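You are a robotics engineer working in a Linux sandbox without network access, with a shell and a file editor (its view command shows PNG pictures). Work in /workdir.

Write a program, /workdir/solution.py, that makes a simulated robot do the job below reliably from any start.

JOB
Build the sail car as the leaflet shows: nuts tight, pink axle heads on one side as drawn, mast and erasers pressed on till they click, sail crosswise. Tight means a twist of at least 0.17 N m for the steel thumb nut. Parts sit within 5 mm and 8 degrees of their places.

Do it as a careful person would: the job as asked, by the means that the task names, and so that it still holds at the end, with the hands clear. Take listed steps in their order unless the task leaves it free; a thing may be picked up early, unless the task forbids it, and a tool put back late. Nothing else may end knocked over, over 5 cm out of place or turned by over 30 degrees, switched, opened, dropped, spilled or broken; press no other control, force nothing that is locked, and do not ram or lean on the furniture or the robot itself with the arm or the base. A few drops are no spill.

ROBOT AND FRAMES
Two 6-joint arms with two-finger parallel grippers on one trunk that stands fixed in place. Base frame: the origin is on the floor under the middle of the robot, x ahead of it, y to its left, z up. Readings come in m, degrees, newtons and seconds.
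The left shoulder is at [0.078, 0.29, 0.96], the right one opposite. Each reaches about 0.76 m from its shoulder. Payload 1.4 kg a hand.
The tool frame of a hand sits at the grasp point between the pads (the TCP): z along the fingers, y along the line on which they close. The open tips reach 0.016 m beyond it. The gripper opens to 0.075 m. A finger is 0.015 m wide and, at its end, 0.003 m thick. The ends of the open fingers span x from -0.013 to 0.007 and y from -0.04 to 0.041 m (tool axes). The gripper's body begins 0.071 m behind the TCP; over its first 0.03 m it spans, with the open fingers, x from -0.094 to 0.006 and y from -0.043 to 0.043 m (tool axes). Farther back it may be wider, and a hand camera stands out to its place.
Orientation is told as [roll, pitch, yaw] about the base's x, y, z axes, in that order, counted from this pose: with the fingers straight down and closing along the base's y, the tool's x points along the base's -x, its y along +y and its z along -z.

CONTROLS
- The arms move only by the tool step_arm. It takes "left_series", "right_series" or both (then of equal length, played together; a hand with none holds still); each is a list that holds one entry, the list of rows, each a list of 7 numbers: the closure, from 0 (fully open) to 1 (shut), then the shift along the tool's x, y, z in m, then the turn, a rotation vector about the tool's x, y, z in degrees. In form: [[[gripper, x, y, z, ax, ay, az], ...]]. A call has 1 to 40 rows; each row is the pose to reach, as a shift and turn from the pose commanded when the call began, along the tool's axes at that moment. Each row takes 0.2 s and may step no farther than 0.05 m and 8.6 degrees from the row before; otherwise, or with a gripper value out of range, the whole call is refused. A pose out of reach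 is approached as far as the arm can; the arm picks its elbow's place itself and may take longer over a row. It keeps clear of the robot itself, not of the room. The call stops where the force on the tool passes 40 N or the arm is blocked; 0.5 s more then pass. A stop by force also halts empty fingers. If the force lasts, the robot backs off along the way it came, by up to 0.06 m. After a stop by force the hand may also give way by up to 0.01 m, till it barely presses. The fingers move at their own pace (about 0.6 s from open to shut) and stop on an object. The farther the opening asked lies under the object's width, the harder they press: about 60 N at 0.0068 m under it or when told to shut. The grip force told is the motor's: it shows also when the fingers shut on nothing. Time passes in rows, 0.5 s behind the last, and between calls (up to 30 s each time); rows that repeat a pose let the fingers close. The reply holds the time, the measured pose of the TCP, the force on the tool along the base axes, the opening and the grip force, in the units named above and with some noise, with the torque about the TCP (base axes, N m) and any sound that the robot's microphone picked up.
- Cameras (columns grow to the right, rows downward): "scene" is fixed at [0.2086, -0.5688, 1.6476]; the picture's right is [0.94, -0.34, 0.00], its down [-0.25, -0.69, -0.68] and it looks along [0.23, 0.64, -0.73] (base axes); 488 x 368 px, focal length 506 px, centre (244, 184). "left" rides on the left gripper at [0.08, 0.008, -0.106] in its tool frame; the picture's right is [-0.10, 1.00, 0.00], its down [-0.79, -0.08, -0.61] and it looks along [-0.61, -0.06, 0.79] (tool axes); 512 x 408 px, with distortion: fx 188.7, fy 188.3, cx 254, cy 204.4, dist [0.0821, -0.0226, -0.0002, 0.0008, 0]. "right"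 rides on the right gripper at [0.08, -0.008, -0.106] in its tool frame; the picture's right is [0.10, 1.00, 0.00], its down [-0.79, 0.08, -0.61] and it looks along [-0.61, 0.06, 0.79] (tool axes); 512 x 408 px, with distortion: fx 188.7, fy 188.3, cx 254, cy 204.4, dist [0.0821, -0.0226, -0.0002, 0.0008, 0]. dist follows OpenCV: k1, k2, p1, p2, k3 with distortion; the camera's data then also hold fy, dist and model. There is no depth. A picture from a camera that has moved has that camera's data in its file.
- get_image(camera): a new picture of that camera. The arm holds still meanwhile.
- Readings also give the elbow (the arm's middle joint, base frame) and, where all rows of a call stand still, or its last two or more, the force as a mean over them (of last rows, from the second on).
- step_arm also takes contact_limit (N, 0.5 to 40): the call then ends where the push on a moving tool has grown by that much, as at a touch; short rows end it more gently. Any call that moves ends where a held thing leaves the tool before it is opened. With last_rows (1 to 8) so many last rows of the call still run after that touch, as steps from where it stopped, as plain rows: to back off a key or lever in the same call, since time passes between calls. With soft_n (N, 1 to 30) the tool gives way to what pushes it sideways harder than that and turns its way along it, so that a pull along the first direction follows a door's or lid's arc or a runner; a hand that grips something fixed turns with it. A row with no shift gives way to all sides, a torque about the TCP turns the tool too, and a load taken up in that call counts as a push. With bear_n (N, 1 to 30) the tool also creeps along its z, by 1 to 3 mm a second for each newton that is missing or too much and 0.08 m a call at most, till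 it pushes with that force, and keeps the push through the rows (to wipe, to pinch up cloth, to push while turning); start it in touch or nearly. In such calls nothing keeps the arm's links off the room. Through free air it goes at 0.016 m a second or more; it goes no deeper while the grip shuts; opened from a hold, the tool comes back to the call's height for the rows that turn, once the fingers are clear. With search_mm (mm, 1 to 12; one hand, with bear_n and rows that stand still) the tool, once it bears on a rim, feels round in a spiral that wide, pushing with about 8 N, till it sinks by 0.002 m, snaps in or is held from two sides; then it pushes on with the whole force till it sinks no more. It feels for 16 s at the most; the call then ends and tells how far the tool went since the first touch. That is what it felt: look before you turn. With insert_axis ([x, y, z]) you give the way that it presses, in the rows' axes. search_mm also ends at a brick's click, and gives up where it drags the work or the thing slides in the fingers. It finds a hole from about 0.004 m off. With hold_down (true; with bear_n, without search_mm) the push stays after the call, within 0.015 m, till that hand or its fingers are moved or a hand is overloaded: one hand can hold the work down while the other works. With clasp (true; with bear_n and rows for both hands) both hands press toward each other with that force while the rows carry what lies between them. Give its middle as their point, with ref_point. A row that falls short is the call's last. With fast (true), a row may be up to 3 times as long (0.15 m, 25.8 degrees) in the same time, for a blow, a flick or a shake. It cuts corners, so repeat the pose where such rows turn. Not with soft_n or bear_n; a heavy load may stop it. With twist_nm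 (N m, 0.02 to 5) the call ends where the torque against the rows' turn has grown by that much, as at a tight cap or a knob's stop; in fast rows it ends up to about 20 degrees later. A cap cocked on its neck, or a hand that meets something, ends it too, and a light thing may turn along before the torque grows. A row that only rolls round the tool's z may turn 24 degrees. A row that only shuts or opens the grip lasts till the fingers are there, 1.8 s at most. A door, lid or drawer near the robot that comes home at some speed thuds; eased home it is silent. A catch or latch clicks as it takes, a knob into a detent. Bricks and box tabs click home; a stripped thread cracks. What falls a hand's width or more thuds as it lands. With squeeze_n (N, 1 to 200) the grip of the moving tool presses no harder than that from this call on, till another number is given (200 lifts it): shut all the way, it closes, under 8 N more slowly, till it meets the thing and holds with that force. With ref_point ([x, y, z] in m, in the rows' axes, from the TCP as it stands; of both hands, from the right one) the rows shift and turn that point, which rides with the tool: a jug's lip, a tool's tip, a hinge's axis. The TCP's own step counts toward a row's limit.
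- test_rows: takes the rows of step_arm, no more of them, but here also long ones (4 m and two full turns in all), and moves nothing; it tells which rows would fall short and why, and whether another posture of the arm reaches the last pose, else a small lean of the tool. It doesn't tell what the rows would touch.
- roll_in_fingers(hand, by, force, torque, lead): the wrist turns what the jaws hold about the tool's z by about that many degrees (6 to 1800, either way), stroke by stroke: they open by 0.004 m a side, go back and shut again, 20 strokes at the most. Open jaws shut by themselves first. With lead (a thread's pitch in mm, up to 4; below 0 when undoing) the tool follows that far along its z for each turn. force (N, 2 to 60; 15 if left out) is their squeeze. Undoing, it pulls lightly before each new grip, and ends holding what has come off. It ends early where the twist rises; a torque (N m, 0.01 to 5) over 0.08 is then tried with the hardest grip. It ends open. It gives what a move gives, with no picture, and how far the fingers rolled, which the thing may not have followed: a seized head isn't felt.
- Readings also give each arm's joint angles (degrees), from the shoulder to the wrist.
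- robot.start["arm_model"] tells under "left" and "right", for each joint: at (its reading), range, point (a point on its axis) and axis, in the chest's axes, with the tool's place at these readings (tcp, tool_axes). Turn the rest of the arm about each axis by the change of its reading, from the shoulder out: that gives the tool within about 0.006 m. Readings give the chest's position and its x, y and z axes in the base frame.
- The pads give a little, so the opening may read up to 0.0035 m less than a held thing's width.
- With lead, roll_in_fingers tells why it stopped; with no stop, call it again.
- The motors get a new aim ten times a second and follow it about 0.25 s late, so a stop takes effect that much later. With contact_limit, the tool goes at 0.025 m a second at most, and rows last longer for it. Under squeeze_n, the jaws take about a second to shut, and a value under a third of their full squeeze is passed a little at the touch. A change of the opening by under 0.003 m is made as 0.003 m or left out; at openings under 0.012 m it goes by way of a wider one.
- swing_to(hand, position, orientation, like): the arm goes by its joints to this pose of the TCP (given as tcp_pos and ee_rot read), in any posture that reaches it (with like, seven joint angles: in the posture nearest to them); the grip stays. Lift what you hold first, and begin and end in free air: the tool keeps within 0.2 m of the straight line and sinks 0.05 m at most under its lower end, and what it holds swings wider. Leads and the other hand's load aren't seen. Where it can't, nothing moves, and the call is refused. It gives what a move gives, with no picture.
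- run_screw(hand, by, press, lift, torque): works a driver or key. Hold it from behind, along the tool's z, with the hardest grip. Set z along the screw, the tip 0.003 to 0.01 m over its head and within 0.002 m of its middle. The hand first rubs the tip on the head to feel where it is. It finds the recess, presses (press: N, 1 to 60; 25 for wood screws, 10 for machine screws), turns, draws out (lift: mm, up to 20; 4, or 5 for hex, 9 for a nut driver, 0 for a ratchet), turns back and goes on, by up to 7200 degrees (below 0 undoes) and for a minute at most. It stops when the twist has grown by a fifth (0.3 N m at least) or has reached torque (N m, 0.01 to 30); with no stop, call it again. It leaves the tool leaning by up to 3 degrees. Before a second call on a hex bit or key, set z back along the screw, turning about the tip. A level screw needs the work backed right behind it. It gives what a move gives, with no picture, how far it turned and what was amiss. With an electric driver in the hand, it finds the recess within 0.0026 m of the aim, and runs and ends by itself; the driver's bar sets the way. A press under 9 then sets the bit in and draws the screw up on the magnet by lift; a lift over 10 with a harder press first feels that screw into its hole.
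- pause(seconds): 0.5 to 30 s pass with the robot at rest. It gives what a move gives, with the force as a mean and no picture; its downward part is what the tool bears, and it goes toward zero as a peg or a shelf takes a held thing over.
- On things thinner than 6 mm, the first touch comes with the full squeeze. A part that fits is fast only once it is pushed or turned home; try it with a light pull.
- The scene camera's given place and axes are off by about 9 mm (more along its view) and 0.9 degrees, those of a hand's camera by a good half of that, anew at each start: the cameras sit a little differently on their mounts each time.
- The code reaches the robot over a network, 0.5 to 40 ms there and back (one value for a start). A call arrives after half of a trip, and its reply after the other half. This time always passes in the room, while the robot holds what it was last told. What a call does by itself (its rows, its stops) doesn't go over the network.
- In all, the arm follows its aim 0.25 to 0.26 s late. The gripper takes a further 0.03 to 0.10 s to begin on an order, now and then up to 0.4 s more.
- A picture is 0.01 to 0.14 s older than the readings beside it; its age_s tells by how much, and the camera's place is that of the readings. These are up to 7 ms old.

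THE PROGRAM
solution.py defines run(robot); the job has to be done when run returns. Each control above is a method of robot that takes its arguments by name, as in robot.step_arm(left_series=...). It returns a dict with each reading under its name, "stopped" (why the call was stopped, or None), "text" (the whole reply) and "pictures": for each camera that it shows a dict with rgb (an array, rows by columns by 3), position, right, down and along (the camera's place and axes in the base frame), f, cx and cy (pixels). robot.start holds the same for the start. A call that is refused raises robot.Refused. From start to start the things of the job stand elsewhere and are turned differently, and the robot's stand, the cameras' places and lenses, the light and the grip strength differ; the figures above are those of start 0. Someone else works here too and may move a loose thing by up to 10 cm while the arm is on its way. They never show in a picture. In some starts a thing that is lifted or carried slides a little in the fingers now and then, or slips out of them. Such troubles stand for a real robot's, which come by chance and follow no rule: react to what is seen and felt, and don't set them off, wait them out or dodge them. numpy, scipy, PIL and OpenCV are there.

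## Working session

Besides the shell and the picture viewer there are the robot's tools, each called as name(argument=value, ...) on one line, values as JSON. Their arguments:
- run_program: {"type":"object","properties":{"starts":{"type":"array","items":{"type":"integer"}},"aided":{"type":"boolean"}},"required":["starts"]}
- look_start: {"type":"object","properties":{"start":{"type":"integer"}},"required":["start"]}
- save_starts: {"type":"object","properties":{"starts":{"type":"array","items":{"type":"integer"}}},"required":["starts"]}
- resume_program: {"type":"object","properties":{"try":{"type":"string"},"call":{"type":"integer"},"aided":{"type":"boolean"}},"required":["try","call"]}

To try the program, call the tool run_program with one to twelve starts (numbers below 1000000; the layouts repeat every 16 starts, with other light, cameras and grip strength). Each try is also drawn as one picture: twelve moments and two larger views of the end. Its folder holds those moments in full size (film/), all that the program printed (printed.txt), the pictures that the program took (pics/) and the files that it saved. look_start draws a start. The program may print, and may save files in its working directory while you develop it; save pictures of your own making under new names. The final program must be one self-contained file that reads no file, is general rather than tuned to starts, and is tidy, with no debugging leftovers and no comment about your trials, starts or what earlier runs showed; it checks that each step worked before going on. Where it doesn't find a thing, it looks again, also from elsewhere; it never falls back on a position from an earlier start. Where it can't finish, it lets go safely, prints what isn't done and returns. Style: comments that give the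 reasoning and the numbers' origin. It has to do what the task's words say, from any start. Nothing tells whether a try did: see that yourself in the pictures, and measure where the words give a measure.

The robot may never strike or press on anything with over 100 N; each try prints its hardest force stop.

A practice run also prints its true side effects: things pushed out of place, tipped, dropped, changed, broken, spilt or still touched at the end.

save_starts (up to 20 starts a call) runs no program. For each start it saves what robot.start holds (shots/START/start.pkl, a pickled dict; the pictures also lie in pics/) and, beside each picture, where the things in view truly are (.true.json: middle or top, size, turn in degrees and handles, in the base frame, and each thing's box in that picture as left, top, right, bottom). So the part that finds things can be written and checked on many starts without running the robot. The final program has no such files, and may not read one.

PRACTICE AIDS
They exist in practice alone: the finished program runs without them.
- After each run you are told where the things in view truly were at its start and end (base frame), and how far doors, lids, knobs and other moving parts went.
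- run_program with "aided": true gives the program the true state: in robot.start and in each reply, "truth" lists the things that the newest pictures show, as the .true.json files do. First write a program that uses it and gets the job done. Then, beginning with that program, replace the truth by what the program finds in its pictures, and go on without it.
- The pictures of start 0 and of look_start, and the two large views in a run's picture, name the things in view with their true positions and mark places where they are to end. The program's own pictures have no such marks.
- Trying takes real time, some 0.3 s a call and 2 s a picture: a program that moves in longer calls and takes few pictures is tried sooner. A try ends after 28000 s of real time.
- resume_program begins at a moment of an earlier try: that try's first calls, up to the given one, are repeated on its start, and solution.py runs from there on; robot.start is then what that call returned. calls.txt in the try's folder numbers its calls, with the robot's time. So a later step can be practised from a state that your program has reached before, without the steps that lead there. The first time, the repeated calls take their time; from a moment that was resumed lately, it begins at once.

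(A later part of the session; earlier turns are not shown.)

```bash
cd /workdir; cat src/c_kin.py src/e_arm.py src/f_move.py
```

```text
# ---------------------------------------------------------------------------------------------
# An arm's geometry, as robot.start["arm_model"] gives it. side is +1 (left) or -1 (right).
# ---------------------------------------------------------------------------------------------

ROOT = np.array([60.0, 300.0, 0.0])     # the left arm's first joint, from the chest
SHOULDER, UPPER, FORE, WRIST, HAND = 20.0, 264.0, 252.24, 74.0, 166.5      # the links' lengths
BEND = 13.76                            # the elbow's reading when the arm is straight
ASIDE = 44.0                            # the TCP lies this far off the roll axis, along the tool's x
LOWEST = np.array([-148.0, -88, 2, -88, 2, -118])
HIGHEST = np.array([173.0, 118, 175, 88, 178, 118])
DOWN = np.diag([-1.0, 1.0, -1.0])       # the tool's axes at roll, pitch, yaw = 0


def spin(axis, degrees):
    """Rotation matrices about x, y or z (axis 0, 1 or 2) for one angle or many."""
    a, i, j = np.radians(degrees), (axis + 1) % 3, (axis + 2) % 3
    R = np.zeros(np.shape(a) + (3, 3))
    R[..., axis, axis] = 1
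    R[..., i, i] = R[..., j, j] = np.cos(a)
    R[..., j, i], R[..., i, j] = np.sin(a), -np.sin(a)
    return R


def chain(q, side):
    """For six joint angles: a point on each joint's axis, those axes, and the tool's pose from the chest."""
    A = spin(2, -side * q[0])
    upper, fore, B = A @ spin(1, [q[1], q[1] + q[2] - BEND, q[1] + q[2] + q[3]])
    C = B @ spin(0, -side * (q[4] - 90))
    R = C @ spin(2, -side * q[5])
    points = np.cumsum([ROOT * [1, side, 1], SHOULDER * A[:, 0], UPPER * upper[:, 2], FORE * fore[:, 2],
                        WRIST * B[:, 2], HAND * C[:, 2]], axis=0)
    axes = np.array([-side * Z, A[:, 1], A[:, 1], A[:, 1], -side * B[:, 0], -side * C[:, 2]])
    return points, axes, pose(points[5] + ASIDE * R[:, 0], R)


def jacobian(q, side, at=(0, 0, 0)):
    """How a point of the tool shifts and turns (chest's axes) for each degree of each joint."""
    points, axes, T = chain(q, side)
    return np.vstack([np.radians(np.cross(axes, apply(T, at) - points)).T, axes.T])


def solve_joints(T, side):
    """The joint angles for one tool pose or many (from the chest), and the reach to spare in mm."""
    R = T[..., :3, :3]
    w = T[..., :3, 3] - HAND * R[..., 2] - ASIDE * R[..., 0] - ROOT * [1, side, 1]
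    bearing = np.degrees(np.arctan2(w[..., 1], w[..., 0]))
    M = spin(2, -bearing) @ R
    pitch = np.degrees(np.arctan2(M[..., 0, 2], M[..., 2, 2])) % 360
    lean = -np.degrees(np.arcsin(np.clip(M[..., 1, 2], -1, 1)))
    N = spin(0, -lean) @ spin(1, -pitch) @ M
    roll = np.degrees(np.arctan2(N[..., 1, 0], N[..., 0, 0]))
    out = np.hypot(w[..., 0], w[..., 1]) - SHOULDER - WRIST * np.sin(np.radians(pitch))
    up = w[..., 2] - WRIST * np.cos(np.radians(pitch))
    span = np.hypot(out, up)
    bend = np.arccos(np.clip((span ** 2 - UPPER ** 2 - FORE ** 2) / (2 * UPPER * FORE), -1, 1))
    shoulder = np.degrees(np.arctan2(out, up) - np.arctan2(FORE * np.sin(bend), UPPER + FORE * np.cos(bend)))
    elbow = np.degrees(bend) + BEND
    q = np.stack([-side * bearing, shoulder, elbow, pitch - shoulder - elbow, 90 - side * lean, -side * roll], -1)
    return q, UPPER + FORE - span


# ---------------------------------------------------------------------------------------------
# An arm: where its hand truly is, and how it has to be told to get somewhere.
# ---------------------------------------------------------------------------------------------

STIFFNESS = np.array([80.0, 80, 80, 10, 10, 10])        # N m a radian that a joint trails its aim
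FRICTION = np.array([0.17, 0.3, 0.17, 0.27, 0.27, 0.24])    # degrees that a moving joint trails for friction
PARKED = np.array([0.0, 0, 100, 75, 90, 0])             # folded up in front of its shoulder, clear of the kit


class Trouble(Exception):
    """Something has gone otherwise than planned."""


class NoWay(Trouble):
    """No clear way was found; nothing has moved."""


class Flaws:
    """
    The readings miss the hand by some mm and degrees. Nearly all of that comes from the joints' zeros, their
    sag under the arm's weight, the board's place and the camera's mount. These 24 numbers are fitted to the
    places that the camera has found for the hand. What is left over is passed on to postures near by.
    """
    PRIOR = np.r_[[2.5] * 6, 0.01, 0.2, 0.3, 0.8, 0.8, 0.5, 20, 20, 4, 0.3, 0.3, 2, 0.5, 0.5, 0.5, 0.2, 0.2, 0.2] ** 2
    NEAR, ANEW = spread(0.7, 0.7, 0.7, 0.12, 0.12, 0.12), spread(0.25, 0.25, 0.25, 0.05, 0.05, 0.05)

    def __init__(self, side, chest):
        self.side, self.chest, self.x, self.fixes = side, chest, np.zeros(24), []
        self.postures, self.weights = np.zeros((0, 6)), np.zeros((0, 6))
        self.slopes, self.inverse = np.zeros((0, 24)), np.zeros((0, 0))

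    @property
    def base(self):
        """The chest's pose in the board's frame."""
        return nudge(self.x[12:18]) @ self.chest

    def weight(self, q):
        """The torques, in N m, of about a kilogram each at the elbow, the wrist and the gripper."""
        points, axes, T = chain(q, self.side)
        levers = np.array([points[2], points[3], apply(T, (-40, 0, -130))])[:, None] - points
        return -0.00981 * (np.cross(axes, levers)[..., 2] * (np.arange(6) < [[2], [3], [6]])).sum(0)

    def bent(self, q):
        return q + self.x[:6] + self.x[6:12] * self.weight(q)

    def likeness(self, q):
        return np.exp(-0.5 * (((q - self.postures) / [15, 15, 20, 25, 25, 40]) ** 2).sum(1))

    def tip(self, q):
        return nudge(self.x[18:] + self.NEAR @ (self.likeness(q) @ self.weights))

    def pose(self, q):
        """The tool's true pose at these readings."""
        return self.base @ chain(self.bent(q), self.side)[2] @ self.tip(q)

    def joints(self, T):
        """The readings at which the tool truly has this pose."""
        q = solve_joints(inv(self.base) @ T, self.side)[0]
        for _ in range(2):
            q = q + solve_joints(inv(self.base) @ T @ inv(self.tip(q)), self.side)[0] - self.bent(q)
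        return q

    def many_joints(self, T):
        """The same, roughly, for many poses; and the reach that is left to the arm as it is told."""
        q, spare = solve_joints(inv(self.base) @ T, self.side)
        typical = np.array([0.0, 40, 80, 40, 90, 0])
        q = q + typical - self.bent(typical)
        told = (UPPER + FORE) * (1 - np.cos(np.radians(np.maximum(q[..., 2] - BEND, 0)) / 2))
        return q, np.minimum(spare, told)

    def slope(self, q):
        """The tool's pose without the part passed on, and how it goes with each of the 24 numbers."""
        bent = self.bent(q)
        flange = chain(bent, self.side)[2]
        T = self.base @ flange @ nudge(self.x[18:])
        J = block_diag(flange[:3, :3].T, flange[:3, :3].T) @ jacobian(bent, self.side)
        board = block_diag(T[:3, :3].T, T[:3, :3].T)
        board[:3, 3:] = T[:3, :3].T @ np.radians(np.cross(np.eye(3), T[:3, 3])).T
        return T, np.c_[J, J * self.weight(q), board, np.eye(6)]

    def learn(self, q, T, doubt):
        self.fixes = self.fixes[-44:] + [(q, T, doubt)]
        self.postures = np.array([fix[0] for fix in self.fixes])
        rest = np.kron([self.likeness(q) for q in self.postures], self.NEAR)
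        rest += block_diag(*[fix[2] + self.ANEW for fix in self.fixes])
        for _ in range(3 if len(self.fixes) < 4 else 1):
            poses, slopes = zip(*[self.slope(q) for q in self.postures])
            self.slopes = np.vstack(slopes)
            misses = np.concatenate([offset(T, fix[1]) for T, fix in zip(poses, self.fixes)])
            self.inverse = np.linalg.inv(self.slopes * self.PRIOR @ self.slopes.T + rest)
            weights = self.inverse @ (misses + self.slopes @ self.x)
            self.x, self.weights = self.PRIOR * (weights @ self.slopes), weights.reshape(-1, 6)

    def doubt(self, q):
        """The covariance of pose(q), in the tool's frame."""
        slope = self.slope(q)[1]
        shared = slope * self.PRIOR @ self.slopes.T + np.kron(self.likeness(q), self.NEAR)
        return slope * self.PRIOR @ slope.T + self.NEAR + self.ANEW - shared @ self.inverse @ shared.T


class Arm:
    """
    q: the joints as read. aim: as last told. T: the tool's true pose. load, hold, width: the part in the hand,
    its pose in the tool and its width between the pads. engaged: it sits on or in its mate, and can be let go.
    shunned: the postures in which the present step has gone wrong.
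    """

    def __init__(self, name, start):
        self.name, self.side = name, 1 if name == 'left' else -1
        self.chest = pose(1000 * np.asarray(start['chest position']), np.array(start['chest axes']).T)
        self.flaws = Flaws(self.side, self.chest)
        self.palm, self.fingers = make_palm(self.side), [make_finger(-1), make_finger(1)]
        self.links = [make_link(FORE, 34), make_link(WRIST - 10, 36), make_link(0, 38)]
        self.hand = [self.palm] + self.fingers
        self.load, self.hold, self.width, self.engaged, self.shunned = None, None, 0, False, []
        self.take(start)
        self.aim, self.droop, self.opening = self.q, np.zeros(6), FULL_GAP
        self.mount = inv(self.read) @ View(start['pictures'][name]).T

    def take(self, reply):
        R = Rotation.from_euler('xyz', reply[self.name + '_ee_rot'], degrees=True).as_matrix() @ DOWN
        self.read = pose(1000 * np.asarray(reply[self.name + '_tcp_pos']), R)
        self.q = solve_joints(inv(self.chest) @ self.read, self.side)[0]
        self.gap = 1000 * reply[self.name + '_finger_gap']
        self.refresh()

    def refresh(self):
        self.T = self.flaws.pose(self.q)
        self.show()

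    def show(self, q=None, T=None, gap=None):
        """Puts the arm's model, with its load, in a posture (by default the present one) and returns its things."""
        if q is None:
            q, T = self.q, self.T
        points, _, flange = chain(self.flaws.bent(q), self.side)
        base = self.flaws.base
        points, T = apply(base, points), base @ flange if T is None else T
        self.palm.T = T
        for finger, outward in zip(self.fingers, (-1, 1)):
            finger.T = T @ pose(outward * (self.gap if gap is None else gap) / 2 * Y)
        for link, a, b in zip(self.links, points[2:], points[3:]):
            link.T = along(a, b - a)
        if self.load:
            self.load.T = T @ self.hold
        return self.things

    @property
    def things(self):
        return self.hand + self.links + ([self.load] if self.load else [])

    def rows(self, aims):
        """step_arm's rows for a series of joint aims."""
        origin, closure = chain(self.aim, self.side)[2], float(np.clip(1 - self.opening / FULL_GAP, 0, 1))
        steps = [offset(origin, chain(q, self.side)[2]) for q in aims]
        return [[closure, *map(float, step[:3] / 1000), *map(float, step[3:])] for step in steps]

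    def paced(self, corners, pace=45.0, degrees=8.0):
        """Joint aims, a row apart, through the corners; a row goes `pace` mm or so many degrees at the most."""
        corners = np.array(corners)
        fine = np.vstack([corners[:1]] + [np.linspace(a, b, 2 + int(np.abs(b - a).max() / 3))[1:]
                                          for a, b in zip(corners, corners[1:])])
        poses = [chain(q, self.side)[2] for q in fine]
        steps = np.array([offset(A, B) for A, B in zip(poses, poses[1:])])
        lengths = np.maximum(np.linalg.norm(steps[:, :3], axis=1) / pace, np.linalg.norm(steps[:, 3:], axis=1) / degrees)
        way = np.r_[0, np.cumsum(lengths + 1e-9)]
        # A soft arm swings, so the speed builds up and dies down over two rows.
        for n in itertools.count(1):
            speed = np.minimum(1, np.minimum(np.arange(1, n + 1), np.arange(n, 0, -1)) / 2.5)
            if speed.sum() >= way[-1]:
                at = np.cumsum(speed) / speed.sum() * way[-1]
                return list(np.array([np.interp(at, way, column) for column in fine.T]).T)

    def strain(self, q, force, at):
        """By how many degrees the joints' aims must lead, for a point `at` of the tool to push with this force."""
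        J = jacobian(self.flaws.bent(q), self.side, at)[:3]
        return np.degrees(np.degrees(J.T @ (self.flaws.base[:3, :3].T @ force)) / 1000 / STIFFNESS)

    def unease(self, T):
        """For many tool poses: how awkward each is (infinite out of reach), and the joints."""
        q, spare = self.flaws.many_joints(T)
        margin = np.minimum(q - LOWEST, HIGHEST - q).min(-1)
        cost = (np.maximum(45 - spare, 0) / 20) ** 2 + (np.maximum(20 - margin, 0) / 10) ** 2
        cost += ((q[..., 4] - 90) / 70) ** 2 + (q[..., 5] / 150) ** 2
        for posture in self.shunned:
            cost += 3 * np.exp(-(((q - posture) / [8, 8, 12, 15, 15, 25]) ** 2).sum(-1))
        # A nearly straight arm sticks: it needs 10 mm to spare, which bends the elbow by 22 degrees.
        return np.where((spare > 10) & (margin > 4), cost, np.inf), q

    def calibrate(self, views):
        """Finds the camera's place on the hand from the outline of the open fingers."""
        points, runs = [], []
        for finger, corners in OUTLINE:
            corners = (np.array(corners) + finger * FULL_GAP / 2 * Y) * [1, self.side, 1]
            for a, b in zip(corners, corners[1:]):
                for share in np.linspace(0.08, 0.92, 4 + int(np.linalg.norm(b - a) / 2)):
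                    points.append(a + share * (b - a))
                    runs.append(unit(b - a))
        points, runs = apply(inv(self.mount), points), np.array(runs) @ self.mount[:3, :3]
        run = views[0].pixels(points + 0.1 * runs) - views[0].pixels(points)
        dark_to_light = np.tile(weigh(np.full(3, 0.9)), (len(points), 1))
        sets = [Edges(view, points, self.side * unit(run[:, ::-1] * [-1, 1]), dark_to_light, np.ones(len(points)))
                for view in views]
        doubt = spread(3.5, 3.5, 5.5, 0.35, 0.35, 0.35)     # as the task gives it: 5 mm and half a degree
        start = guess(sets, lambda shifts, turns: [v.pixels((points - shifts[:, None]) @ turns) for v in views], doubt)
        x, _, hits = settle(lambda x: [v.pixels(apply(inv(nudge(x)), points)) for v in views], sets,
                            np.linalg.inv(doubt), (4, 3, 2, 1.5), start)
        if hits.mean() > 0.6:
            self.mount = self.mount @ nudge(x)
        return hits.mean() > 0.6


# ---------------------------------------------------------------------------------------------
# Moving among the things.
# ---------------------------------------------------------------------------------------------

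class Moving:
    """The two arms, the things on the table, and the ways to move the one among the other."""

    def __init__(self, robot):
        self.robot, self.random = robot, np.random.default_rng(1)
        self.left, self.right = self.arms = Arm('left', robot.start), Arm('right', robot.start)
        self.board, self.table, self.shelf, self.chassis = make_board(), make_table(), make_shelf(), make_chassis()
        self.deck, self.mast, self.sail = make_deck(), make_mast(), make_sail()
        self.nuts = [make_nut(), make_nut()]
        self.wheels = [make_wheel(x, y) for x, y in WHEEL_STORES]
        self.axles = [make_axle(x) for x in AXLE_STORES]
        self.hubs = [make_eraser('hub eraser', WHITE, along((x, y + 18.2, 8.3), -Y)) for x, y in HUB_STORES]
        self.cap = make_eraser('mast eraser', ORANGE, None)
        self.parts = [self.deck, *self.nuts, *self.wheels, *self.axles, *self.hubs, self.mast, self.sail, self.cap]

    def other(self, arm):
        return self.right if arm is self.left else self.left

    def holder(self, part):
        return next((arm for arm in self.arms if arm.load is part), None)

    def standing(self, but=()):
        """The things whose places are known and that no hand holds."""
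        loads = [arm.load for arm in self.arms]
        things = [self.board, self.table, self.shelf, self.chassis] + [p for p in self.parts if p.known]
        self.shelf.T = self.right.flaws.base
        return [thing for thing in things if thing not in loads and thing not in but]

    def everything(self):
        return self.standing() + self.left.things + self.right.things

    def call(self, control, **arguments):
        try:
            reply = getattr(self.robot, control)(**arguments)
        except self.robot.Refused as reason:
            raise NoWay(str(reason))
        sounds = ' '.join(line for line in reply['text'].splitlines() if line.startswith('heard'))
        for arm in self.arms:
            arm.take(reply)
            if arm.engaged and arm.load in [*self.hubs, self.mast, self.cap] and ('snap' in sounds or 'click' in sounds):
                arm.load.fast = True
        return reply

    def anchor(self, arm):
        """Rows count from the pose last told, which no reading gives; swing_to tells the arm a known one."""
        aim = arm.q
        rot = Rotation.from_matrix(arm.read[:3, :3] @ DOWN).as_euler('xyz', degrees=True)
        try:
            self.call('swing_to', hand=arm.name, position=list(arm.read[:3, 3] / 1000), orientation=list(rot))
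        except NoWay:
            pass
        arm.aim = aim

    def send(self, series, **options):
        """Plays each arm's joint aims, a row each."""
        limit = 3 if options.get('fast') else 1
        for arm, aims in series.items():
            series[arm] = []
            for a, b in zip([arm.aim] + aims, aims):
                step = offset(chain(a, arm.side)[2], chain(b, arm.side)[2])
                n = 1 + int(max(np.linalg.norm(step[:3]) / 48, np.linalg.norm(step[3:]) / 8.3) / limit)
                series[arm] += list(np.linspace(a, b, n + (n > 1) + 1)[1:])
        length = max(map(len, series.values()))
        for first in range(0, length, 40):
            part = {arm: (aims + aims[-1:] * length)[first:min(first + 40, length)] for arm, aims in series.items()}
            reply = self.call('step_arm', **{arm.name + '_series': [arm.rows(aims)] for arm, aims in part.items()}, **options)
            stopped = reply['stopped'] or 'out of reach' in reply['text'] and 'a pose was out of reach'
            for arm, aims in part.items():
                arm.aim = aims[-1]
                if stopped:
                    self.anchor(arm)
            if stopped:
                raise Trouble(stopped)

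    def grip(self, arm, opening, squeeze=None):
        arm.opening = opening
        self.send({arm: [arm.aim]}, **({'squeeze_n': float(squeeze)} if squeeze else {}))

    def follow(self, arm, corners, pace, free=True, push=None):
        """Takes the joints through these readings. Each aim leads by the joint's friction and droop, and for the load's push."""
        leads = [FRICTION * np.clip((b - a) / 0.2, -1, 1) for a, b in zip([arm.q] + corners, corners)]
        aims = [q + lead + arm.droop for q, lead in zip(corners, leads)]
        if push is not None:
            aims = [aim + arm.strain(q, push, arm.hold[:3, 3]) for aim, q in zip(aims, corners)]
        self.send({arm: arm.paced([arm.aim] + aims, pace, min(8, pace / 3))})
        if free:
            arm.droop = arm.droop + 0.3 * np.clip(corners[-1] - arm.q, -1, 1)

    def glide(self, arm, T, pace=14.0, free=True, push=None):
        """Moves the tool in a straight line. free: nothing is going to be touched."""
        step = offset(arm.T, T)
        n = 1 + int(np.linalg.norm(step[:3]) / 25 + np.linalg.norm(step[3:]) / 8)
        self.follow(arm, [arm.flaws.joints(between(arm.T, T, (i + 1) / n)) for i in range(n)], pace, free, push)

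    def home_in(self, arm, T, at, tolerance, slack=None, tries=5):
        """
        The joints stick and slip, so a move ends a mm or two off. This corrects the aims till the tool's point
        `at` is within the tolerance of where pose T has it; along the direction `slack` it may be 2.5 times that.
        """
        care = np.eye(3) if slack is None else np.eye(3) - 0.6 * np.outer(slack, slack)
        for left in range(tries, -1, -1):
            miss, tilt = care @ (apply(T, at) - apply(arm.T, at)), turn_of(T @ inv(arm.T))
            if not left and np.linalg.norm(miss) > tolerance + 4:
                raise Trouble('something holds the %s hand up' % arm.name)
            if not left or np.linalg.norm(miss) < tolerance and np.linalg.norm(tilt) < 1.5:
                return
            R = arm.flaws.base[:3, :3]
            J = block_diag(care @ R, 0.7 * R) @ jacobian(arm.flaws.bent(arm.q), arm.side, at)
            step = np.linalg.solve(J.T @ J + 0.5 * np.eye(6), J.T @ np.r_[miss, 0.7 * tilt])
            bound = 2.5 * FRICTION + np.abs(step)
            self.send({arm: [arm.q + arm.droop + np.clip(arm.aim + 0.9 * step - arm.q - arm.droop, -bound, bound)]})

    def room(self, arm, q, within, but=(), alone=False):
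        """How far the arm with its load would be from everything else at these joint readings."""
        things = self.standing(but) + ([] if alone else self.other(arm).things)
        gap = clearance(arm.show(q, None, max(arm.gap, arm.opening)), things, within)
        arm.show()
        return gap

    def passable(self, arm, a, b, ends, but):
        """Whether the joints' straight way from a to b is clear: by 18 mm, or less near the trip's tight ends."""
        length, share = np.abs(b - a) @ [9, 9, 8, 4.5, 4, 2.2] / 1.6 + 1e-6, 0.0      # about the mm that the hand goes
        while share < 1:
            q = a + share * (b - a)
            p = chain(q, arm.side)[2][:3, 3]
            need = min([18] + [gap + 0.12 * np.linalg.norm(p - end) for end, gap in ends])
            gap = self.room(arm, q, need + 30, but)
            if gap < need:
                return False
            share += max(8, gap - need / 2) / length
        return True

    def route(self, arm, start, goal, but=()):
        """The joint readings on the shortest clear way to the goal, over stops on high or, failing those, at random."""
        ends = [(chain(q, arm.side)[2][:3, 3], 0.6 * self.room(arm, q, 30, but) - 1.5) for q in (start, goal)]
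        # Leaning the upper arm back lifts the hand; bending the elbow with it draws the hand in as well.
        lifts = [np.array([0, -back, bend, -bend / 2, 0, 0]) for back, bend in ((4, 0), (10, 0), (20, 5), (25, 25))]
        fresh = [PARKED] + [q + lift for q in (start, goal, (start + goal) / 2) for lift in lifts]
        fresh += [arm.flaws.joints(shifted(arm.flaws.pose(q), rise * Z)) for q in (start, goal) for rise in (40, 110)]
        stops, tried = [start, goal], {}
        for scatter in (5, 10, 15, 20):
            stops += [q for q in fresh if (q > LOWEST + 2).all() and (q < HIGHEST - 2).all() and self.room(arm, q, 10, but) >= 10]
            lengths = 4 + np.abs(np.array(stops)[:, None] - stops) @ [1, 1, 1, 0.5, 0.5, 0.5]
            while len(tried) < 40 * scatter:
                for (i, j), clear in tried.items():
                    lengths[i, j] = lengths[j, i] = lengths[i, j] if clear else np.inf
                onward, way = dijkstra(lengths, indices=1, return_predecessors=True)[1], [0]
                if onward[0] < 0:
                    break
                while way[-1] != 1:
                    way.append(onward[way[-1]])
                for i, j in sorted(zip(way, way[1:]), key=lambda leg: lengths[leg]):
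                    if (i, j) not in tried:
                        tried[i, j] = self.passable(arm, stops[i], stops[j], ends, but)
                    if not tried[i, j]:
                        break
                else:
                    return [stops[i] for i in way[1:]]
            fresh = [q + scatter * self.random.normal(size=6) * [0.7, 0.7, 1, 2, 2, 2] for q in (start, goal) for _ in range(25)]
        raise NoWay('no free way for the %s hand' % arm.name)

    def travel(self, arm, goal, but=()):
        """Takes the arm round the things to a tool pose or to joint readings."""
        self.follow(arm, self.route(arm, arm.q, arm.flaws.joints(goal) if goal.ndim == 2 else goal, but), 45)

    def park(self, arm):
        if np.abs(arm.q - PARKED).max() > 5 and not arm.load:
            self.travel(arm, PARKED)
```

```bash
cd /workdir; cat src/g_see.py
```

```text
# ---------------------------------------------------------------------------------------------
# Finding the board, the hands and the parts.
# ---------------------------------------------------------------------------------------------

SEEN = 0.42     # a thing counts as seen where this share of its edges is found; chance gives up to 0.35


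def hues(rgb):
    tones = tone(rgb)
    return (tones - tones.mean(-1, keepdims=True)).astype(np.float32)


class Seeing(Moving):

    def shoot(self, arm):
        view = View(self.robot.get_image(camera=arm.name)['pictures'][arm.name])
        view.T = arm.T @ arm.mount
        return view

    def find_board(self, views):
        """Lays the pictures flat on the board's level and slides the kit's plan over them. Returns its pose."""
        cell = 5.0
        floor = np.dstack(np.broadcast_arrays(np.arange(100, 900, cell)[:, None], np.arange(-700, 800, cell), BOARD_HEIGHT))
        flat = np.zeros(floor.shape, np.float32)
        for view in views:
            px = view.project(floor)
            colours = hues(view.sample(px, view.rgb).clip(0, 255)) - np.median(hues(view.rgb[::4, ::4]), axis=(0, 1))
            flat += np.clip(colours, -0.3, 0.3) * view.inside(px)[..., None]
        xs, ys = np.arange(-250, 251, cell), np.arange(-450, 451, cell)
        eye, points = 5000 * Z, np.dstack(np.broadcast_arrays(xs[:, None], ys, 0.0)).reshape(-1, 3)
        plan = hues(render(self.standing([self.shelf]), eye, unit(points - eye))[1]).reshape(len(xs), len(ys), 3)
        near = ((np.abs(xs) < 185)[:, None] & (np.abs(ys) < 390))
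        plan = (plan - plan[near].mean(0)) * near[..., None]
        best = (-np.inf,)
        for yaw in range(-30, 31, 3):
            turned_plan = cv2.warpAffine(plan, cv2.getRotationMatrix2D((len(ys) // 2, len(xs) // 2), yaw, 1), plan.shape[1::-1])
            _, score, _, (j, i) = cv2.minMaxLoc(cv2.matchTemplate(flat, turned_plan, cv2.TM_CCORR))
            best = max(best, (score, i, j, yaw))
        _, i, j, yaw = best
        return pose(floor[i + len(xs) // 2, j + len(ys) // 2], spin(2, yaw))

    def survey(self):
        """Finds the board, each camera's mount and the first true place of each hand."""
        starts = {name: View(picture) for name, picture in self.robot.start['pictures'].items()}
        evidence = list(starts.values())
        for arm in self.arms:
            self.anchor(arm)
        for arm in self.arms:
            views, calibrated = [starts[arm.name]], False
            for x, y, distance in ((-90, 70, 290), (-20, 130, 340), (-60, 0, 380), (0, 200, 300)):
                if not self.left.flaws.fixes:
                    board = self.find_board(evidence)
                    for each in self.arms:
                        each.flaws.chest = inv(board) @ each.chest
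                        each.refresh()
                self.watch(arm, [(x, arm.side * y, 0)], distance, room=60)
                view = self.shoot(arm)
                views.append(view)
                evidence.append(copy.copy(view))
                evidence[-1].T = arm.read @ arm.mount
                calibrated = calibrated or arm.calibrate(views)
                view.T = arm.T @ arm.mount
                if calibrated and self.study({arm: view})[arm]:
                    self.hunt_all(view)
                    break
            else:
                raise Trouble('the %s hand finds no kit board' % arm.name)

    def study(self, views, doubts=None, again=False):
        """
        Fits the hands' views and the things in `doubts` (thing: covariance), and the hands learn where they are.
        Tells for each arm and thing how much of it was seen; 0 if too little, and then it stays as it was.
        again: the views have just been studied. Of many guesses one often does better by chance, by up to 0.2.
        """
        loose, riders, doubts = {}, {}, doubts or {}
        for arm, view in views.items():
            loose[view] = arm.T, 2 * arm.flaws.doubt(arm.q)
            riders.update({thing: view for thing in arm.hand + [arm.load] * bool(arm.load)})
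        holders = {arm.load: arm for arm in self.arms}
        for thing, doubt in doubts.items():
            loose[thing] = holders[thing].T @ pose(10 * Z) if thing in holders else pose(thing.centre), doubt
        things = self.standing(doubts) + [t for t in doubts if t not in holders] + self.left.things + self.right.things
        marks = [self.board, self.chassis] + [p for p in self.parts if p.stored and p not in doubts]
        fit = Fit(list(views.values()), things, marks + list(doubts), loose, riders)
        shares = {thing: fit.share([thing]) for thing in doubts}
        shares.update({arm: fit.share(marks, view) for arm, view in views.items()})
        seen = {key: share * (share > max(SEEN, self.shares[key] + 0.2 if again else 0)) for key, share in shares.items()}
        self.note(fit, views, marks, doubts)
        for thing in doubts:
            if not seen[thing]:
                thing.T = fit.homes[thing]
            elif thing in holders:
                holders[thing].hold = inv(holders[thing].palm.T) @ thing.T
        for part in marks[2:]:
            if fit.weights([part]).sum() > 40 and fit.share([part]) < 0.2 < fit.share(marks) - 0.3:
                part.lose()
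        for arm, view in views.items():
            if seen[arm]:
                arm.flaws.learn(arm.q, view.T @ inv(arm.mount), fit.doubt(view))
        for arm in self.arms:
            arm.refresh()
        self.views, self.shares = views, shares
        return seen

    def note(self, *arguments):
        pass

    def look(self, arms, doubts=None):
        return self.study({arm: self.shoot(arm) for arm in arms}, doubts)

    def scan(self, arms, part, likely, possible, mates=None):
        """Looks at a part, first within the `likely` covariance, and then for a better fit within the `possible` one."""
        seen = self.look(arms, {part: likely, **(mates or {})})
        if seen[part] < 0.75:
            for arm, view in self.views.items():
                view.T = arm.T @ arm.mount
            seen[part] = self.study(self.views, {part: possible}, again=True)[part] or seen[part]
        return seen

    def watch(self, arm, points, distance, across=None, room=22):
        """
        Takes a hand to where its camera sees the points from about that distance: from high up, or, given
        directions `across`, as squarely across them as it can.
        """
        points = np.array(points, float)
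        # The fingers fill the lower half of the picture, so the points are put into the upper one.
        sights = unit([(x, y, 1) for x in (-0.45, 0, 0.45) for y in (-0.65, -0.35)])
        turns = np.array([spin(2, yaw) @ spin(0, roll) @ spin(1, -pitch) @ DOWN for yaw in range(-150, 151, 15)
                          for pitch in range(-10, 71, 10) for roll in (-20, 0, 20)])
        poses = np.tile(np.eye(4), (len(turns), len(sights), 1, 1))
        lines = np.einsum('tij,sj->tsi', turns @ arm.mount[:3, :3], sights)
        poses[..., :3, :3] = turns[:, None]
        poses[..., :3, 3] = points.mean(0) - distance * lines - (turns @ arm.mount[:3, 3])[:, None]
        cost, q = arm.unease(poses)
        cost += np.abs(q - arm.q) @ [1, 1, 1, 0.5, 0.5, 0.5] / 100 + 2 * np.abs(sights[:, 0])
        cost += 3 * (1 + lines[..., 2]) if across is None else sum(8 * (lines @ unit(d)) ** 2 for d in across)
        cost += 30 * np.maximum(lines[..., 2] + 0.4, 0)       # looking down, it has the board in view as well
        cost[poses[..., 2, 3] < room + TIP] = np.inf
        for i in np.argsort(cost, axis=None)[:400]:
            i = np.unravel_index(i, cost.shape)
            eye = (poses[i] @ arm.mount)[:3, 3]
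            if cost[i] == np.inf:
                break
            if self.room(arm, q[i], room) < room:
                continue
            far = render(self.standing() + self.other(arm).things + arm.show(q[i], poses[i]), eye, unit(points - eye))[0]
            arm.show()
            if (far > np.linalg.norm(points - eye, axis=1) - 14).all():
                try:
                    return self.travel(arm, poses[i])
                except NoWay:
                    pass
        raise NoWay('no place from which the %s hand sees it' % arm.name)

    def strays(self, view):
        """The view without the edges that the model accounts for, and the rays to those left on the bare ground."""
        things, eye = self.everything(), view.T[:3, 3]
        known = np.zeros(view.size[::-1], np.uint8)
        known[tuple(np.rint(view.project(edges_of(view, things, things, 1.5).points)).astype(int).T[::-1])] = 1
        unknown = 1 - cv2.dilate(known, cv2.getStructuringElement(cv2.MORPH_ELLIPSE, (5, 5))).reshape(-1, 1)
        rest = copy.copy(view)
        rest.known_slopes = {blur: view.slopes(blur) * unknown for blur in (1.2, 2.5)}
        steep = np.linalg.norm(rest.slopes(1.2), axis=1).reshape(known.shape)[::2, ::2] > 0.15
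        rays = view.rays(2 * np.argwhere(steep)[:, ::-1])
        far = np.minimum(render(things, eye, rays)[0], 1e4)
        points = eye + far[:, None] * rays
        return rest, rays[(np.abs(points[:, 2] - ground(points)) < 0.5) & (far < 450)]

    def lies(self, part, view, spot):
        """Ways for the part to lie near a spot, each as (how well the picture agrees, pose, whether it is level)."""
        ways = [(spin(2, yaw) @ rest[:3, :3], None, 0) for rest in part.rests
                for yaw in ([0] if part.round and abs(rest[2, 2]) > 0.99 else range(0, 360, 15 if part.reach > 20 else 30))]
        # It may also hang from the board's edge down onto the table.
        for outward, edge in ((X, 150), (-X, 150), (Y, 350), (-Y, 350)):
            if abs(spot @ outward - edge) < 2 * part.reach:
                ways += [(turn(np.degrees(np.arcsin(-TABLE_TOP / span / part.reach)) * np.cross(Z, outward)) @ R, outward, edge)
                         for R, _, tilted in ways if not tilted and max(abs(R[2, 2]), abs(R[:, 2] @ outward)) > 0.8
                         for span in ((1.3, 0.96, 0.76) if abs(R[2, 2]) > 0.8 else (1.5,))]
        steps, found = np.linspace(-1, 1, 21) * (10 + 0.5 * part.reach), []
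        for R, outward, edge in ways:
            spots = spot + np.array([(x, y, 0) for x in steps for y in steps])
            wire = (part.wire - part.middle) @ R.T
            spots[:, 2] = (TABLE_TOP if edge else ground(spots)) - wire[:, 2].min()
            sunk = (ground(spots[:, None] + wire) - wire[:, 2]).max(1) - spots[:, 2]
            spots = spots[(sunk < 3) & (spots @ outward < edge + 0.75 * part.reach if edge else True)]
            if len(spots):
                part.T = pose(spots[np.linalg.norm(spots - spot, axis=1).argmin()] - R @ part.middle, R)
                edges = edges_of(view, [self.board, self.table, part], [part], 2.5 + part.reach / 20)
                if len(edges) > 12:
                    scores = edges.agreement(view.project(edges.points - part.centre + spots[:, None]),
                                             1.2 if part.reach < 30 else 2.5)
                    found.append((scores.max(), shifted(part.T, spots[scores.argmax()] - part.centre), not edge))
        return found

    def hunt(self, view, part):
        """Looks for a part among the stray edges of a view and at its last place, and tells whether it is found."""
        (rest, rays), eye, last, found = self.strays(view), view.T[:3, 3], part.T, []
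        points = (eye + rays * ((part.rests[0][2, 3] - eye[2]) / rays[:, 2:]))[::1 + len(rays) // 1500]
        near = np.linalg.norm(points[:, None] - points, axis=2) < part.reach
        best = 0.62, last, None       # the best of many tries has to be better than a single one
        for _ in range(8):
            if len(points) and near.sum(1).max() > 8:
                group = near[near.sum(1).argmax()].copy()
                found += sorted(self.lies(part, rest, points[group].mean(0)), key=lambda way: -way[0])[:3]
                near[:, group] = False
        for score, T, level in sorted(found, key=lambda way: -way[0])[:7] + [(np.inf, last, False)]:
            part.T, things = T, self.everything() + [part]
            if T is last or score > 0.2 and clearance([part], self.standing(), 1) > -5:
                doubt = LEVEL + spread(1, 1, 0, 0, 0, 6) if level else TILTED
                fit = Fit([view], things, [part], {part: (pose(part.centre), doubt)}, {})
                edges = edges_of(rest, things, [part])
                fresh = edges.agreement(view.project(edges.points)[None], 1.2)[0] if len(edges) else 0
                merit = 0.7 * fit.share([part]) + 0.5 * fresh - 0.03 * (not level)
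                self.note2(part, score, level, fit.share([part]), merit, fresh)
                if merit > best[0]:
                    best = merit, part.T, 2 * fit.doubt(part) + 0.1 * doubt
        part.T, part.known = best[1], best[2] is not None
        if part.known:
            part.doubt, part.sure = best[2], best[0] > 0.8 and np.linalg.norm(part.centre - eye) < 230
        return part.known

    def hunt_all(self, view):
        """Steel goes last: its edges may have any colour, so another part could pass for it."""
        missed = set()
        for part in sorted(self.parts, key=lambda part: part.name == 'nut'):
            if not part.known and part.name not in missed and not self.hunt(view, part):
                missed.add(part.name)

    def peer(self, point, distance):
        """Looks at a point with the nearer free hand, and for all parts that are missing."""
        for arm in sorted(self.arms, key=lambda arm: np.linalg.norm(apply(arm.flaws.base, ROOT * [1, arm.side, 1]) - point)):
            if not arm.load:
                try:
                    self.park(self.other(arm))
                    self.watch(arm, [point], distance)
                except NoWay:
                    continue
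                if self.look([arm])[arm]:
                    return self.hunt_all(self.views[arm])

    def seek(self, part):
        """Looks from one place after the other, beginning near the part's last one, and then from close by."""
        spots = [np.array([x, y, 0.0]) for x in (-140, 0, 130) for y in (-270, -90, 90, 270)]
        for spot in [None] + 2 * sorted(spots, key=lambda spot: np.linalg.norm(spot - part.centre)):
            if spot is not None:
                self.peer(spot, 250 + self.random.uniform(-40, 40))
            if part.known and not part.sure:
                part.lose()
                self.peer(part.centre, 160)
                part.sure = part.known and np.linalg.norm(part.centre - min(
                    (view.T[:3, 3] for view in self.views.values()), key=lambda eye: np.linalg.norm(eye - part.centre))) < 230
            if part.known and part.sure:
                return
        raise Trouble('the %s is nowhere to be seen' % part.name)

    def note2(self, *arguments):
        pass
```

```bash
cd /workdir; cat src/h_handle.py
```

```text
# ---------------------------------------------------------------------------------------------
# Choosing grasps, picking parts up, and bringing them to their places.
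# ---------------------------------------------------------------------------------------------

PLAY = 4.0          # the least gap between an opened finger and the part, in mm
# The corners of the fingertips; then those of the fingers' heels, the body, the motor and the camera.
TIP_CORNERS = np.array([(x, y, TIP) for x in (7.2, -5.2) for y in (-1, 1)])
BULK = np.array([(x, y, -64) for x in (-96, 7) for y in (-47, 47)] + [(-55, 0, -44), (-80, 0, -150), (-44, 36, -150),
                (-44, -36, -150), (-80, 0, -240), (-5, 0, -240), (66, 25, -95), (66, -25, -95), (95, 25, -115),
                (95, -25, -115), (112, 0, -142)])


def backed_off(T, length):
    """Tool poses drawn back from a grasp: halfway between upward and back along the fingers, between the pads."""
    up = unit(Z - T[..., :3, 1] * T[..., 2:3, 1])
    T = T.copy()
    T[..., :3, 3] += length * unit(up - T[..., :3, 2])
    return T


def crowding(fingers, bulk):
    """The cost of these gaps: the fingertips are placed to about 1 mm, the rest of the hand to about 5."""
    cost = (np.maximum(3.5 - fingers, 0) / 1.5) ** 2 + (np.maximum(20 - bulk, 0) / 7) ** 2
    return np.where((fingers > 0.8) & (bulk > 7), cost, np.inf)


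class Stay:
    """
    All the ways for an arm to hold a part through some poses; at the last it presses along `way` and opens.
    extra: a cost on top. reserved: things that stand for the room that the other arm is going to need.
    """

    def __init__(self, arm, part, poses, way=None, extra=0.0, reserved=()):
        self.arm, self.part, self.task = arm, part, (poses, way, extra, reserved)
        self.places = np.array(poses)[:, None] @ part.likes
        tools = self.places[:, :, None] @ part.grasps
        self.tools = np.concatenate([tools, backed_off(tools[-1:], 35)])
        unease, self.q = arm.unease(self.tools)
        tips = np.einsum('...ij,...pj->...pi', tools[-1, ..., :3, :3], TIP_CORNERS * np.c_[
            np.ones(len(part.widths)), part.widths / 2 + PLAY + 2.4, np.ones(len(part.widths))][:, None])
        tips, bulk = tips + tools[-1, ..., None, :3, 3], BULK @ tools[-1, ..., :3, :3].swapaxes(-1, -2) + tools[-1, ..., None, :3, 3]
        self.ease = unease.max(0) + extra
        if way is not None:
            # The wrist is the softest: the part is best pressed along a line that passes near it.
            wrists = tools[-1, ..., :3, :] @ [-ASIDE, 0, -HAND, 1]
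            self.ease += (np.linalg.norm(np.cross(wrists - poses[-1][:3, 3], way), axis=-1) / 60) ** 2
        self.cost = self.ease + crowding(*[(p[..., 2] - ground(p)).min(-1) for p in (tips, bulk)])
        self.checked = np.zeros(self.cost.shape, bool)

    def check(self, like, g, things):
        """Replaces the cost of one way, which so far knows of the ground alone, by its true one."""
        if not self.checked[like, g]:
            arm, things, fingers, bulk = self.arm, [*things, *self.task[3]], 3.5, 20
            for T, q in list(zip(self.tools[:, like, g], self.q[:, like, g]))[::-1]:
                if crowding(fingers, bulk) < np.inf:
                    arm.show(q, T, self.part.widths[g] + 2 * PLAY)
                    fingers = clearance(arm.fingers, things, fingers)
                    bulk = clearance([arm.palm] + arm.links, things, bulk)
            cost = max(self.cost[like, g], self.ease[like, g] + crowding(fingers, bulk))
            # Poses close to a crowded one are likely to be crowded too, and are put back in the queue.
            close = np.abs(self.tools[-1, ..., :3, :] - self.tools[-1, like, g, :3]) @ [1, 1, 1, 0.02]
            self.cost[(close.sum(-1) < 1.0) & ~self.checked] += 0.25 * min(cost - self.cost[like, g], 2)
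            self.cost[like, g], self.checked[like, g] = cost, True


def outlook(stays):
    """The least that each grasp can cost the left and the right arm in any of the stays; half its own cost included."""
    never = [np.full(len(stays[0].part.costs), np.inf)]
    return np.array([np.min(never + [stay.cost.min(0) + stay.part.costs / 2 for stay in stays if stay.arm.side == side], 0)
                     for side in (1, -1)])


def in_lanes(points):
    """Whether points lie where the fingers work on the wheels, the axles and the hub erasers."""
    x, y = np.abs(points[..., 0]), points[..., 1]
    return (np.abs(x - AXLE_X) < 32) & (y > -150) & (y < 250)


class Plan:
    """An arm, a grasp, and the part's poses (of those that look the same) where it is taken and put."""

    def __init__(self, source, goal, s, d, g, cost):
        self.arm, self.part, self.cost = source.arm, source.part, cost
        self.like, self.places = self.part.likes[s], goal.places[:, d]
        self.grasp, self.width = self.part.grasps[g], self.part.widths[g]


class Handling(Seeing):

    def suits(self, arm, part, g):
        """Whether the part keeps clear of the hand that holds it, but for the pads."""
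        if (arm.side, g) not in part.roomy:
            arm.show(PARKED, part.T @ part.grasps[g], part.widths[g] + 1.5)
            part.roomy[arm.side, g] = clearance([part], arm.fingers, 1) > 0 and clearance([part], [arm.palm], 6) >= 6
        return part.roomy[arm.side, g]

    def stays(self, part, poses, way=None, extra=0.0):
        return [Stay(arm, part, poses, way, extra) for arm in self.arms]

    def lying(self, part, T):
        return self.stays(part, [shifted(T, part.way_out * Z), T])

    def match(self, sources, goals, patience=120):
        """The best plan from one of the sources to one of the goals, or None. Without sources, each goal is its own."""
        part, best, count = goals[0].part, None, 0
        pairs = [(a, b) for b in goals for a in sources or [b] if a.arm is b.arm]
        own = [part.costs.astype(float) for _ in pairs]
        while count < patience:
            totals = np.array([a.cost.min(0) + b.cost.min(0) + c for (a, b), c in zip(pairs, own)])
            n, g = np.unravel_index(totals.argmin(), totals.shape)
            if totals[n, g] + 0.3 + count / 50 >= (best.cost if best else np.inf):
                break
            (a, b), arm = pairs[n], pairs[n][0].arm
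            if not self.suits(arm, part, g):
                own[n][g] = np.inf
                continue
            s, d, other = a.cost[:, g].argmin(), b.cost[:, g].argmin(), self.other(arm)
            things = self.standing([part]) + (other.show() if other.load else other.show(PARKED))
            b.check(d, g, things)
            if b.cost[d, g] < np.inf:
                a.check(s, g, things)
            cost, count = a.cost[s, g] + b.cost[d, g] + own[n][g], count + 1
            if cost < (best.cost if best else np.inf):
                best = Plan(a, b, s, d, g, cost)
        for arm in self.arms:
            arm.show()
        return best

    def as_held(self, arm, tasks):
        """The best plan for one of the stays' tasks with the load as it lies in the hand, or None."""
        held = copy.copy(arm.load)
        held.grasps, held.widths, held.costs = inv(arm.hold)[None], np.array([arm.width]), np.zeros(1)
        held.roomy = {(arm.side, 0): True}
        return tasks and self.match(None, [Stay(arm, held, *task) for task in tasks])

    def free_places(self, part):
        """Poses in which the part could lie on the board, away from the other things and from the car's lanes."""
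        points = np.vstack([apply(thing.T, thing.wire) for thing in self.standing([part, self.shelf])])
        obstacles = cKDTree(points[points[:, 2] > 1, :2])
        grid = np.array([(x, y, 0.0) for x in range(-130, 131, 10) for y in range(-330, 331, 10)])
        if part is self.sail and part.axis[2] > 0.98 and not self.holder(part):
            yield from ((-2, part.T @ pose(R=spin(2, yaw))) for yaw in range(-75, 76, 15) if yaw)
        for rest in part.rests + part.leans:
            for yaw in [0] if part.round and abs(rest[2, 2]) > 0.99 else range(0, 360, 30):
                T = pose(R=spin(2, yaw)) @ rest
                T = shifted(T, -apply(T, part.middle) * [1, 1, 0])
                outline = (grid[:, None] + apply(T, part.wire[::1 + len(part.wire) // 30]))[..., :2]
                room = obstacles.query(outline, distance_upper_bound=35)[0].min(1)
                cost = (np.maximum(32 - room, 0) / 10) ** 2 + np.linalg.norm(grid - part.centre, axis=1) / 200
                cost += 4 * in_lanes(outline).any(1)
                cost[(room < 10) | (np.abs(outline) > (145, 345)).any((1, 2))] = np.inf
                for _ in range(3):
                    if cost.min() < np.inf:
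                        yield cost.min(), shifted(T, grid[cost.argmin()])
                        cost[np.linalg.norm(grid - grid[cost.argmin()], axis=1) < 120] = np.inf

    def detour(self, part, goals, worth=np.inf):
        """A plan that lays the part down where it can be taken better for its goal; None if none costs less than `worth`."""
        sources, (costs, places) = self.lying(part, part.T), zip(*self.free_places(part))
        rests = np.array([outlook(self.lying(part, T)) for T in places])
        direct = (rests + outlook(goals)).min((1, 2))
        # A place that doesn't lead to the goal may still lead to another one that does.
        onward = np.array([20 + min((costs + direct + (rests + rest).min((1, 2))).min(), 80 + 20 * self.random.random())
                           for rest in rests])
        least = costs + (rests + outlook(sources)).min((1, 2)) + np.minimum(direct, onward)
        best = worth, None
        for i in np.argsort(least)[:25]:
            if least[i] + 1 < best[0]:
                rest = self.lying(part, places[i])
                first = self.match(sources, rest, 40)
                second = first and self.match(rest, goals, 40)
                if first:
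                    best = min(best, (costs[i] + first.cost + (second.cost if second else onward[i] + 10), first),
                               key=lambda way: way[0])
        return best[1]

    def opening_at(self, arm, T, width, part):
        """The widest opening, up to 9 mm a side more than the part needs, that doesn't crowd the fingers."""
        q, gaps = arm.flaws.joints(T), []
        openings = np.minimum(width + 2 * np.array([PLAY, 6.5, 9]), FULL_GAP)
        for opening in openings:
            arm.show(q, T, opening)
            gaps.append(clearance(arm.fingers, self.standing([part]), 4))
        arm.show()
        return float(openings[np.array(gaps) > gaps[0] - 0.5].max())

    def take(self, plan):
        """Goes to the part, looks at it once more from close by, and grips it."""
        arm, part = plan.arm, plan.part
        part.T = part.T @ plan.like
        self.park(self.other(arm))
        arm.opening = self.opening_at(arm, part.T @ plan.grasp, plan.width, part)
        self.travel(arm, backed_off(part.T @ plan.grasp, 35))
        if not self.scan([arm], part, part.doubt, part.doubt + ASTRAY)[part] and not part.fast:
            part.lose()
            self.hunt_all(self.views[arm])
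            raise Trouble('the %s is no longer where it was' % part.name)
        T = part.T @ plan.grasp
        self.glide(arm, backed_off(T, 14))
        self.home_in(arm, backed_off(T, 14), TIP * Z, 1.5)
        self.glide(arm, backed_off(T, 0.5), 9)
        self.home_in(arm, T, TIP * Z, 1.0, tries=3)
        miss = offset(T, arm.T)
        self.grip(arm, 0, part.squeeze)
        part.stored = False
        if not -5 < arm.gap - plan.width < 2.5:
            self.let_go(arm, plan.width, part)
            part.sure = False
            raise Trouble('the %s is not between the pads' % part.name)
        part.squash(arm.gap / plan.width)
        # The pads centre the part and square it up; the other errors stay in the hold.
        arm.load, arm.hold, arm.width = part, inv(plan.grasp @ nudge(miss * [1, 0, 1, 0, 1, 0])), plan.width

    def carry(self, plan):
        """Takes the part to the first of the plan's places."""
        self.take(plan)
        plan.part.fitted = False
        self.glide(plan.arm, shifted(plan.arm.T, plan.part.way_out * Z), 12, free=False)
        self.travel(plan.arm, self.tool_for(plan.arm, plan.places[0]))

    def bring(self, part, goals, mates):
        """
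        Carries a part to one of the goals, and looks at it and its mates there. Where no good grasp serves, or
        it has slid too far in the fingers, it is first laid down otherwise.
        """
        for arm in self.arms:
            if arm.load not in (None, part):
                self.put_down(arm)
        for _ in range(6):
            arm = self.holder(part)
            if arm:
                plan = self.as_held(arm, [goal.task for goal in goals if goal.arm is arm])
                if not plan:
                    self.put_down(arm)
                    continue
                self.travel(arm, self.tool_for(arm, plan.places[0]))
            else:
                self.seek(part)
                plan = self.match(self.lying(part, part.T), goals)
                ideal = min((goal.cost.min(0) + part.costs).min() for goal in goals)
                # Each further grasp may fail, so a detour has to gain much.
                detour = (not plan or plan.cost > ideal + 12) and self.detour(part, goals, plan.cost - 8 if plan else np.inf)
                if detour:
                    self.go_round(detour)
                    continue
                if not plan:
                    break
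                self.carry(plan)
            self.check_hold(plan.arm, mates)
            slide = offset(plan.grasp, inv(plan.arm.hold))
            if np.linalg.norm(slide[:3]) < 3.5 and np.linalg.norm(slide[3:]) < 6:
                return plan
        raise NoWay('no way to take the %s to its place' % part.name)

    def go_round(self, plan):
        """Lays the part down at the plan's place; one that is only to be turned is turned as it stands."""
        arm, part, place = plan.arm, plan.part, plan.places[-1]
        if np.linalg.norm(place[:3, 3] - part.p) < 0.1:
            self.take(plan)
            arm.engaged, place = True, pose(part.p, place[:3, :3])
            self.glide(arm, self.tool_for(arm, place), free=False)
            self.leave(arm, place)
        else:
            self.carry(plan)
            self.check_hold(arm)
            self.lay(arm, place)

    def put_down(self, arm):
        """Lays the load down as it is held."""
        part = arm.load
        plan = self.as_held(arm, [([shifted(T, part.way_out * Z), T], None, cost) for cost, T in self.free_places(part)])
        if not plan:
            raise NoWay('no place to put the %s down' % part.name)
        self.travel(arm, self.tool_for(arm, plan.places[0]))
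        self.lay(arm, plan.places[-1])

    def lay(self, arm, place):
        self.glide(arm, self.tool_for(arm, shifted(place, 4 * Z)), 9)
        self.glide(arm, self.tool_for(arm, shifted(place, -1.5 * Z)), 5, free=False)
        self.leave(arm, place)

    def leave(self, arm, place):
        """Lets the load go on the board, and looks how it has come to lie."""
        part = arm.load
        self.let_go(arm)
        part.T, part.doubt = place, LEVEL
        if not self.look([arm], {part: TILTED + spread(2, 2, 0, 0, 0, 0)})[part]:
            part.lose()

    def check_hold(self, arm, mates=None, witness=False):
        """
        Looks how the part lies in the hand, and where the things are that it is to meet (thing: covariance).
        The hand's own camera hardly sees a slide along its view, and the fingers may shade the part;
        so where there is doubt the other hand looks too, from the side.
        """
        part, other = arm.load, self.other(arm)
        if arm.gap < arm.width - 6:
            raise Trouble('the %s has slipped out of the fingers' % part.name)
        if not witness and self.scan([arm], part, SNUG, SLIPPED, mates)[part]:
            return
        try:
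            if not other.load:
                self.watch(other, [part.centre], 170, [part.centre - (arm.T @ arm.mount)[:3, 3]])
        except NoWay:
            self.scan([arm], part, SNUG, SLIPPED, mates)
        else:
            self.scan(self.arms, part, 4 * SNUG, SLIPPED, mates)
            self.park(other)

    def tool_for(self, arm, place):
        return place @ inv(arm.hold)

    def relax(self, arm):
        """Takes the strain out of the soft joints, so that the hand stays where it is when it lets go."""
        if np.abs(arm.q + arm.droop - arm.aim).max() > 0.7:
            self.send({arm: arm.paced([arm.aim, arm.q + arm.droop], 15)})

    def let_go(self, arm, width=None, part=None):
        part, width = part or arm.load, width or arm.width
        self.relax(arm)
        arm.load, arm.engaged = None, False
        part.squash(1)
        self.grip(arm, self.opening_at(arm, arm.T, width, part))
        self.glide(arm, backed_off(arm.T, 35), 12)

    def recover(self, afresh):
        """After a trouble, gets both hands into free air. A load stays in the hand, unless it is to be taken afresh."""
        for arm in self.arms:
            part = arm.load
            if part and (arm.engaged or arm.gap < arm.width - 6):
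                slipped = arm.gap < arm.width - 6
                self.let_go(arm)
                part.doubt = TILTED
                if slipped or not self.scan([arm], part, TILTED, ASTRAY)[part]:
                    part.lose()
            elif part:
                self.relax(arm)
                self.scan([arm], part, SNUG, SLIPPED)
            elif self.room(arm, arm.q, 6, alone=True) < 6:
                self.relax(arm)
                if arm.opening < arm.gap:
                    self.grip(arm, min(arm.gap + 2 * PLAY, FULL_GAP))
                self.glide(arm, backed_off(arm.T, 35), 12)
        for arm in self.arms:
            if arm.load and afresh:
                self.put_down(arm)
```

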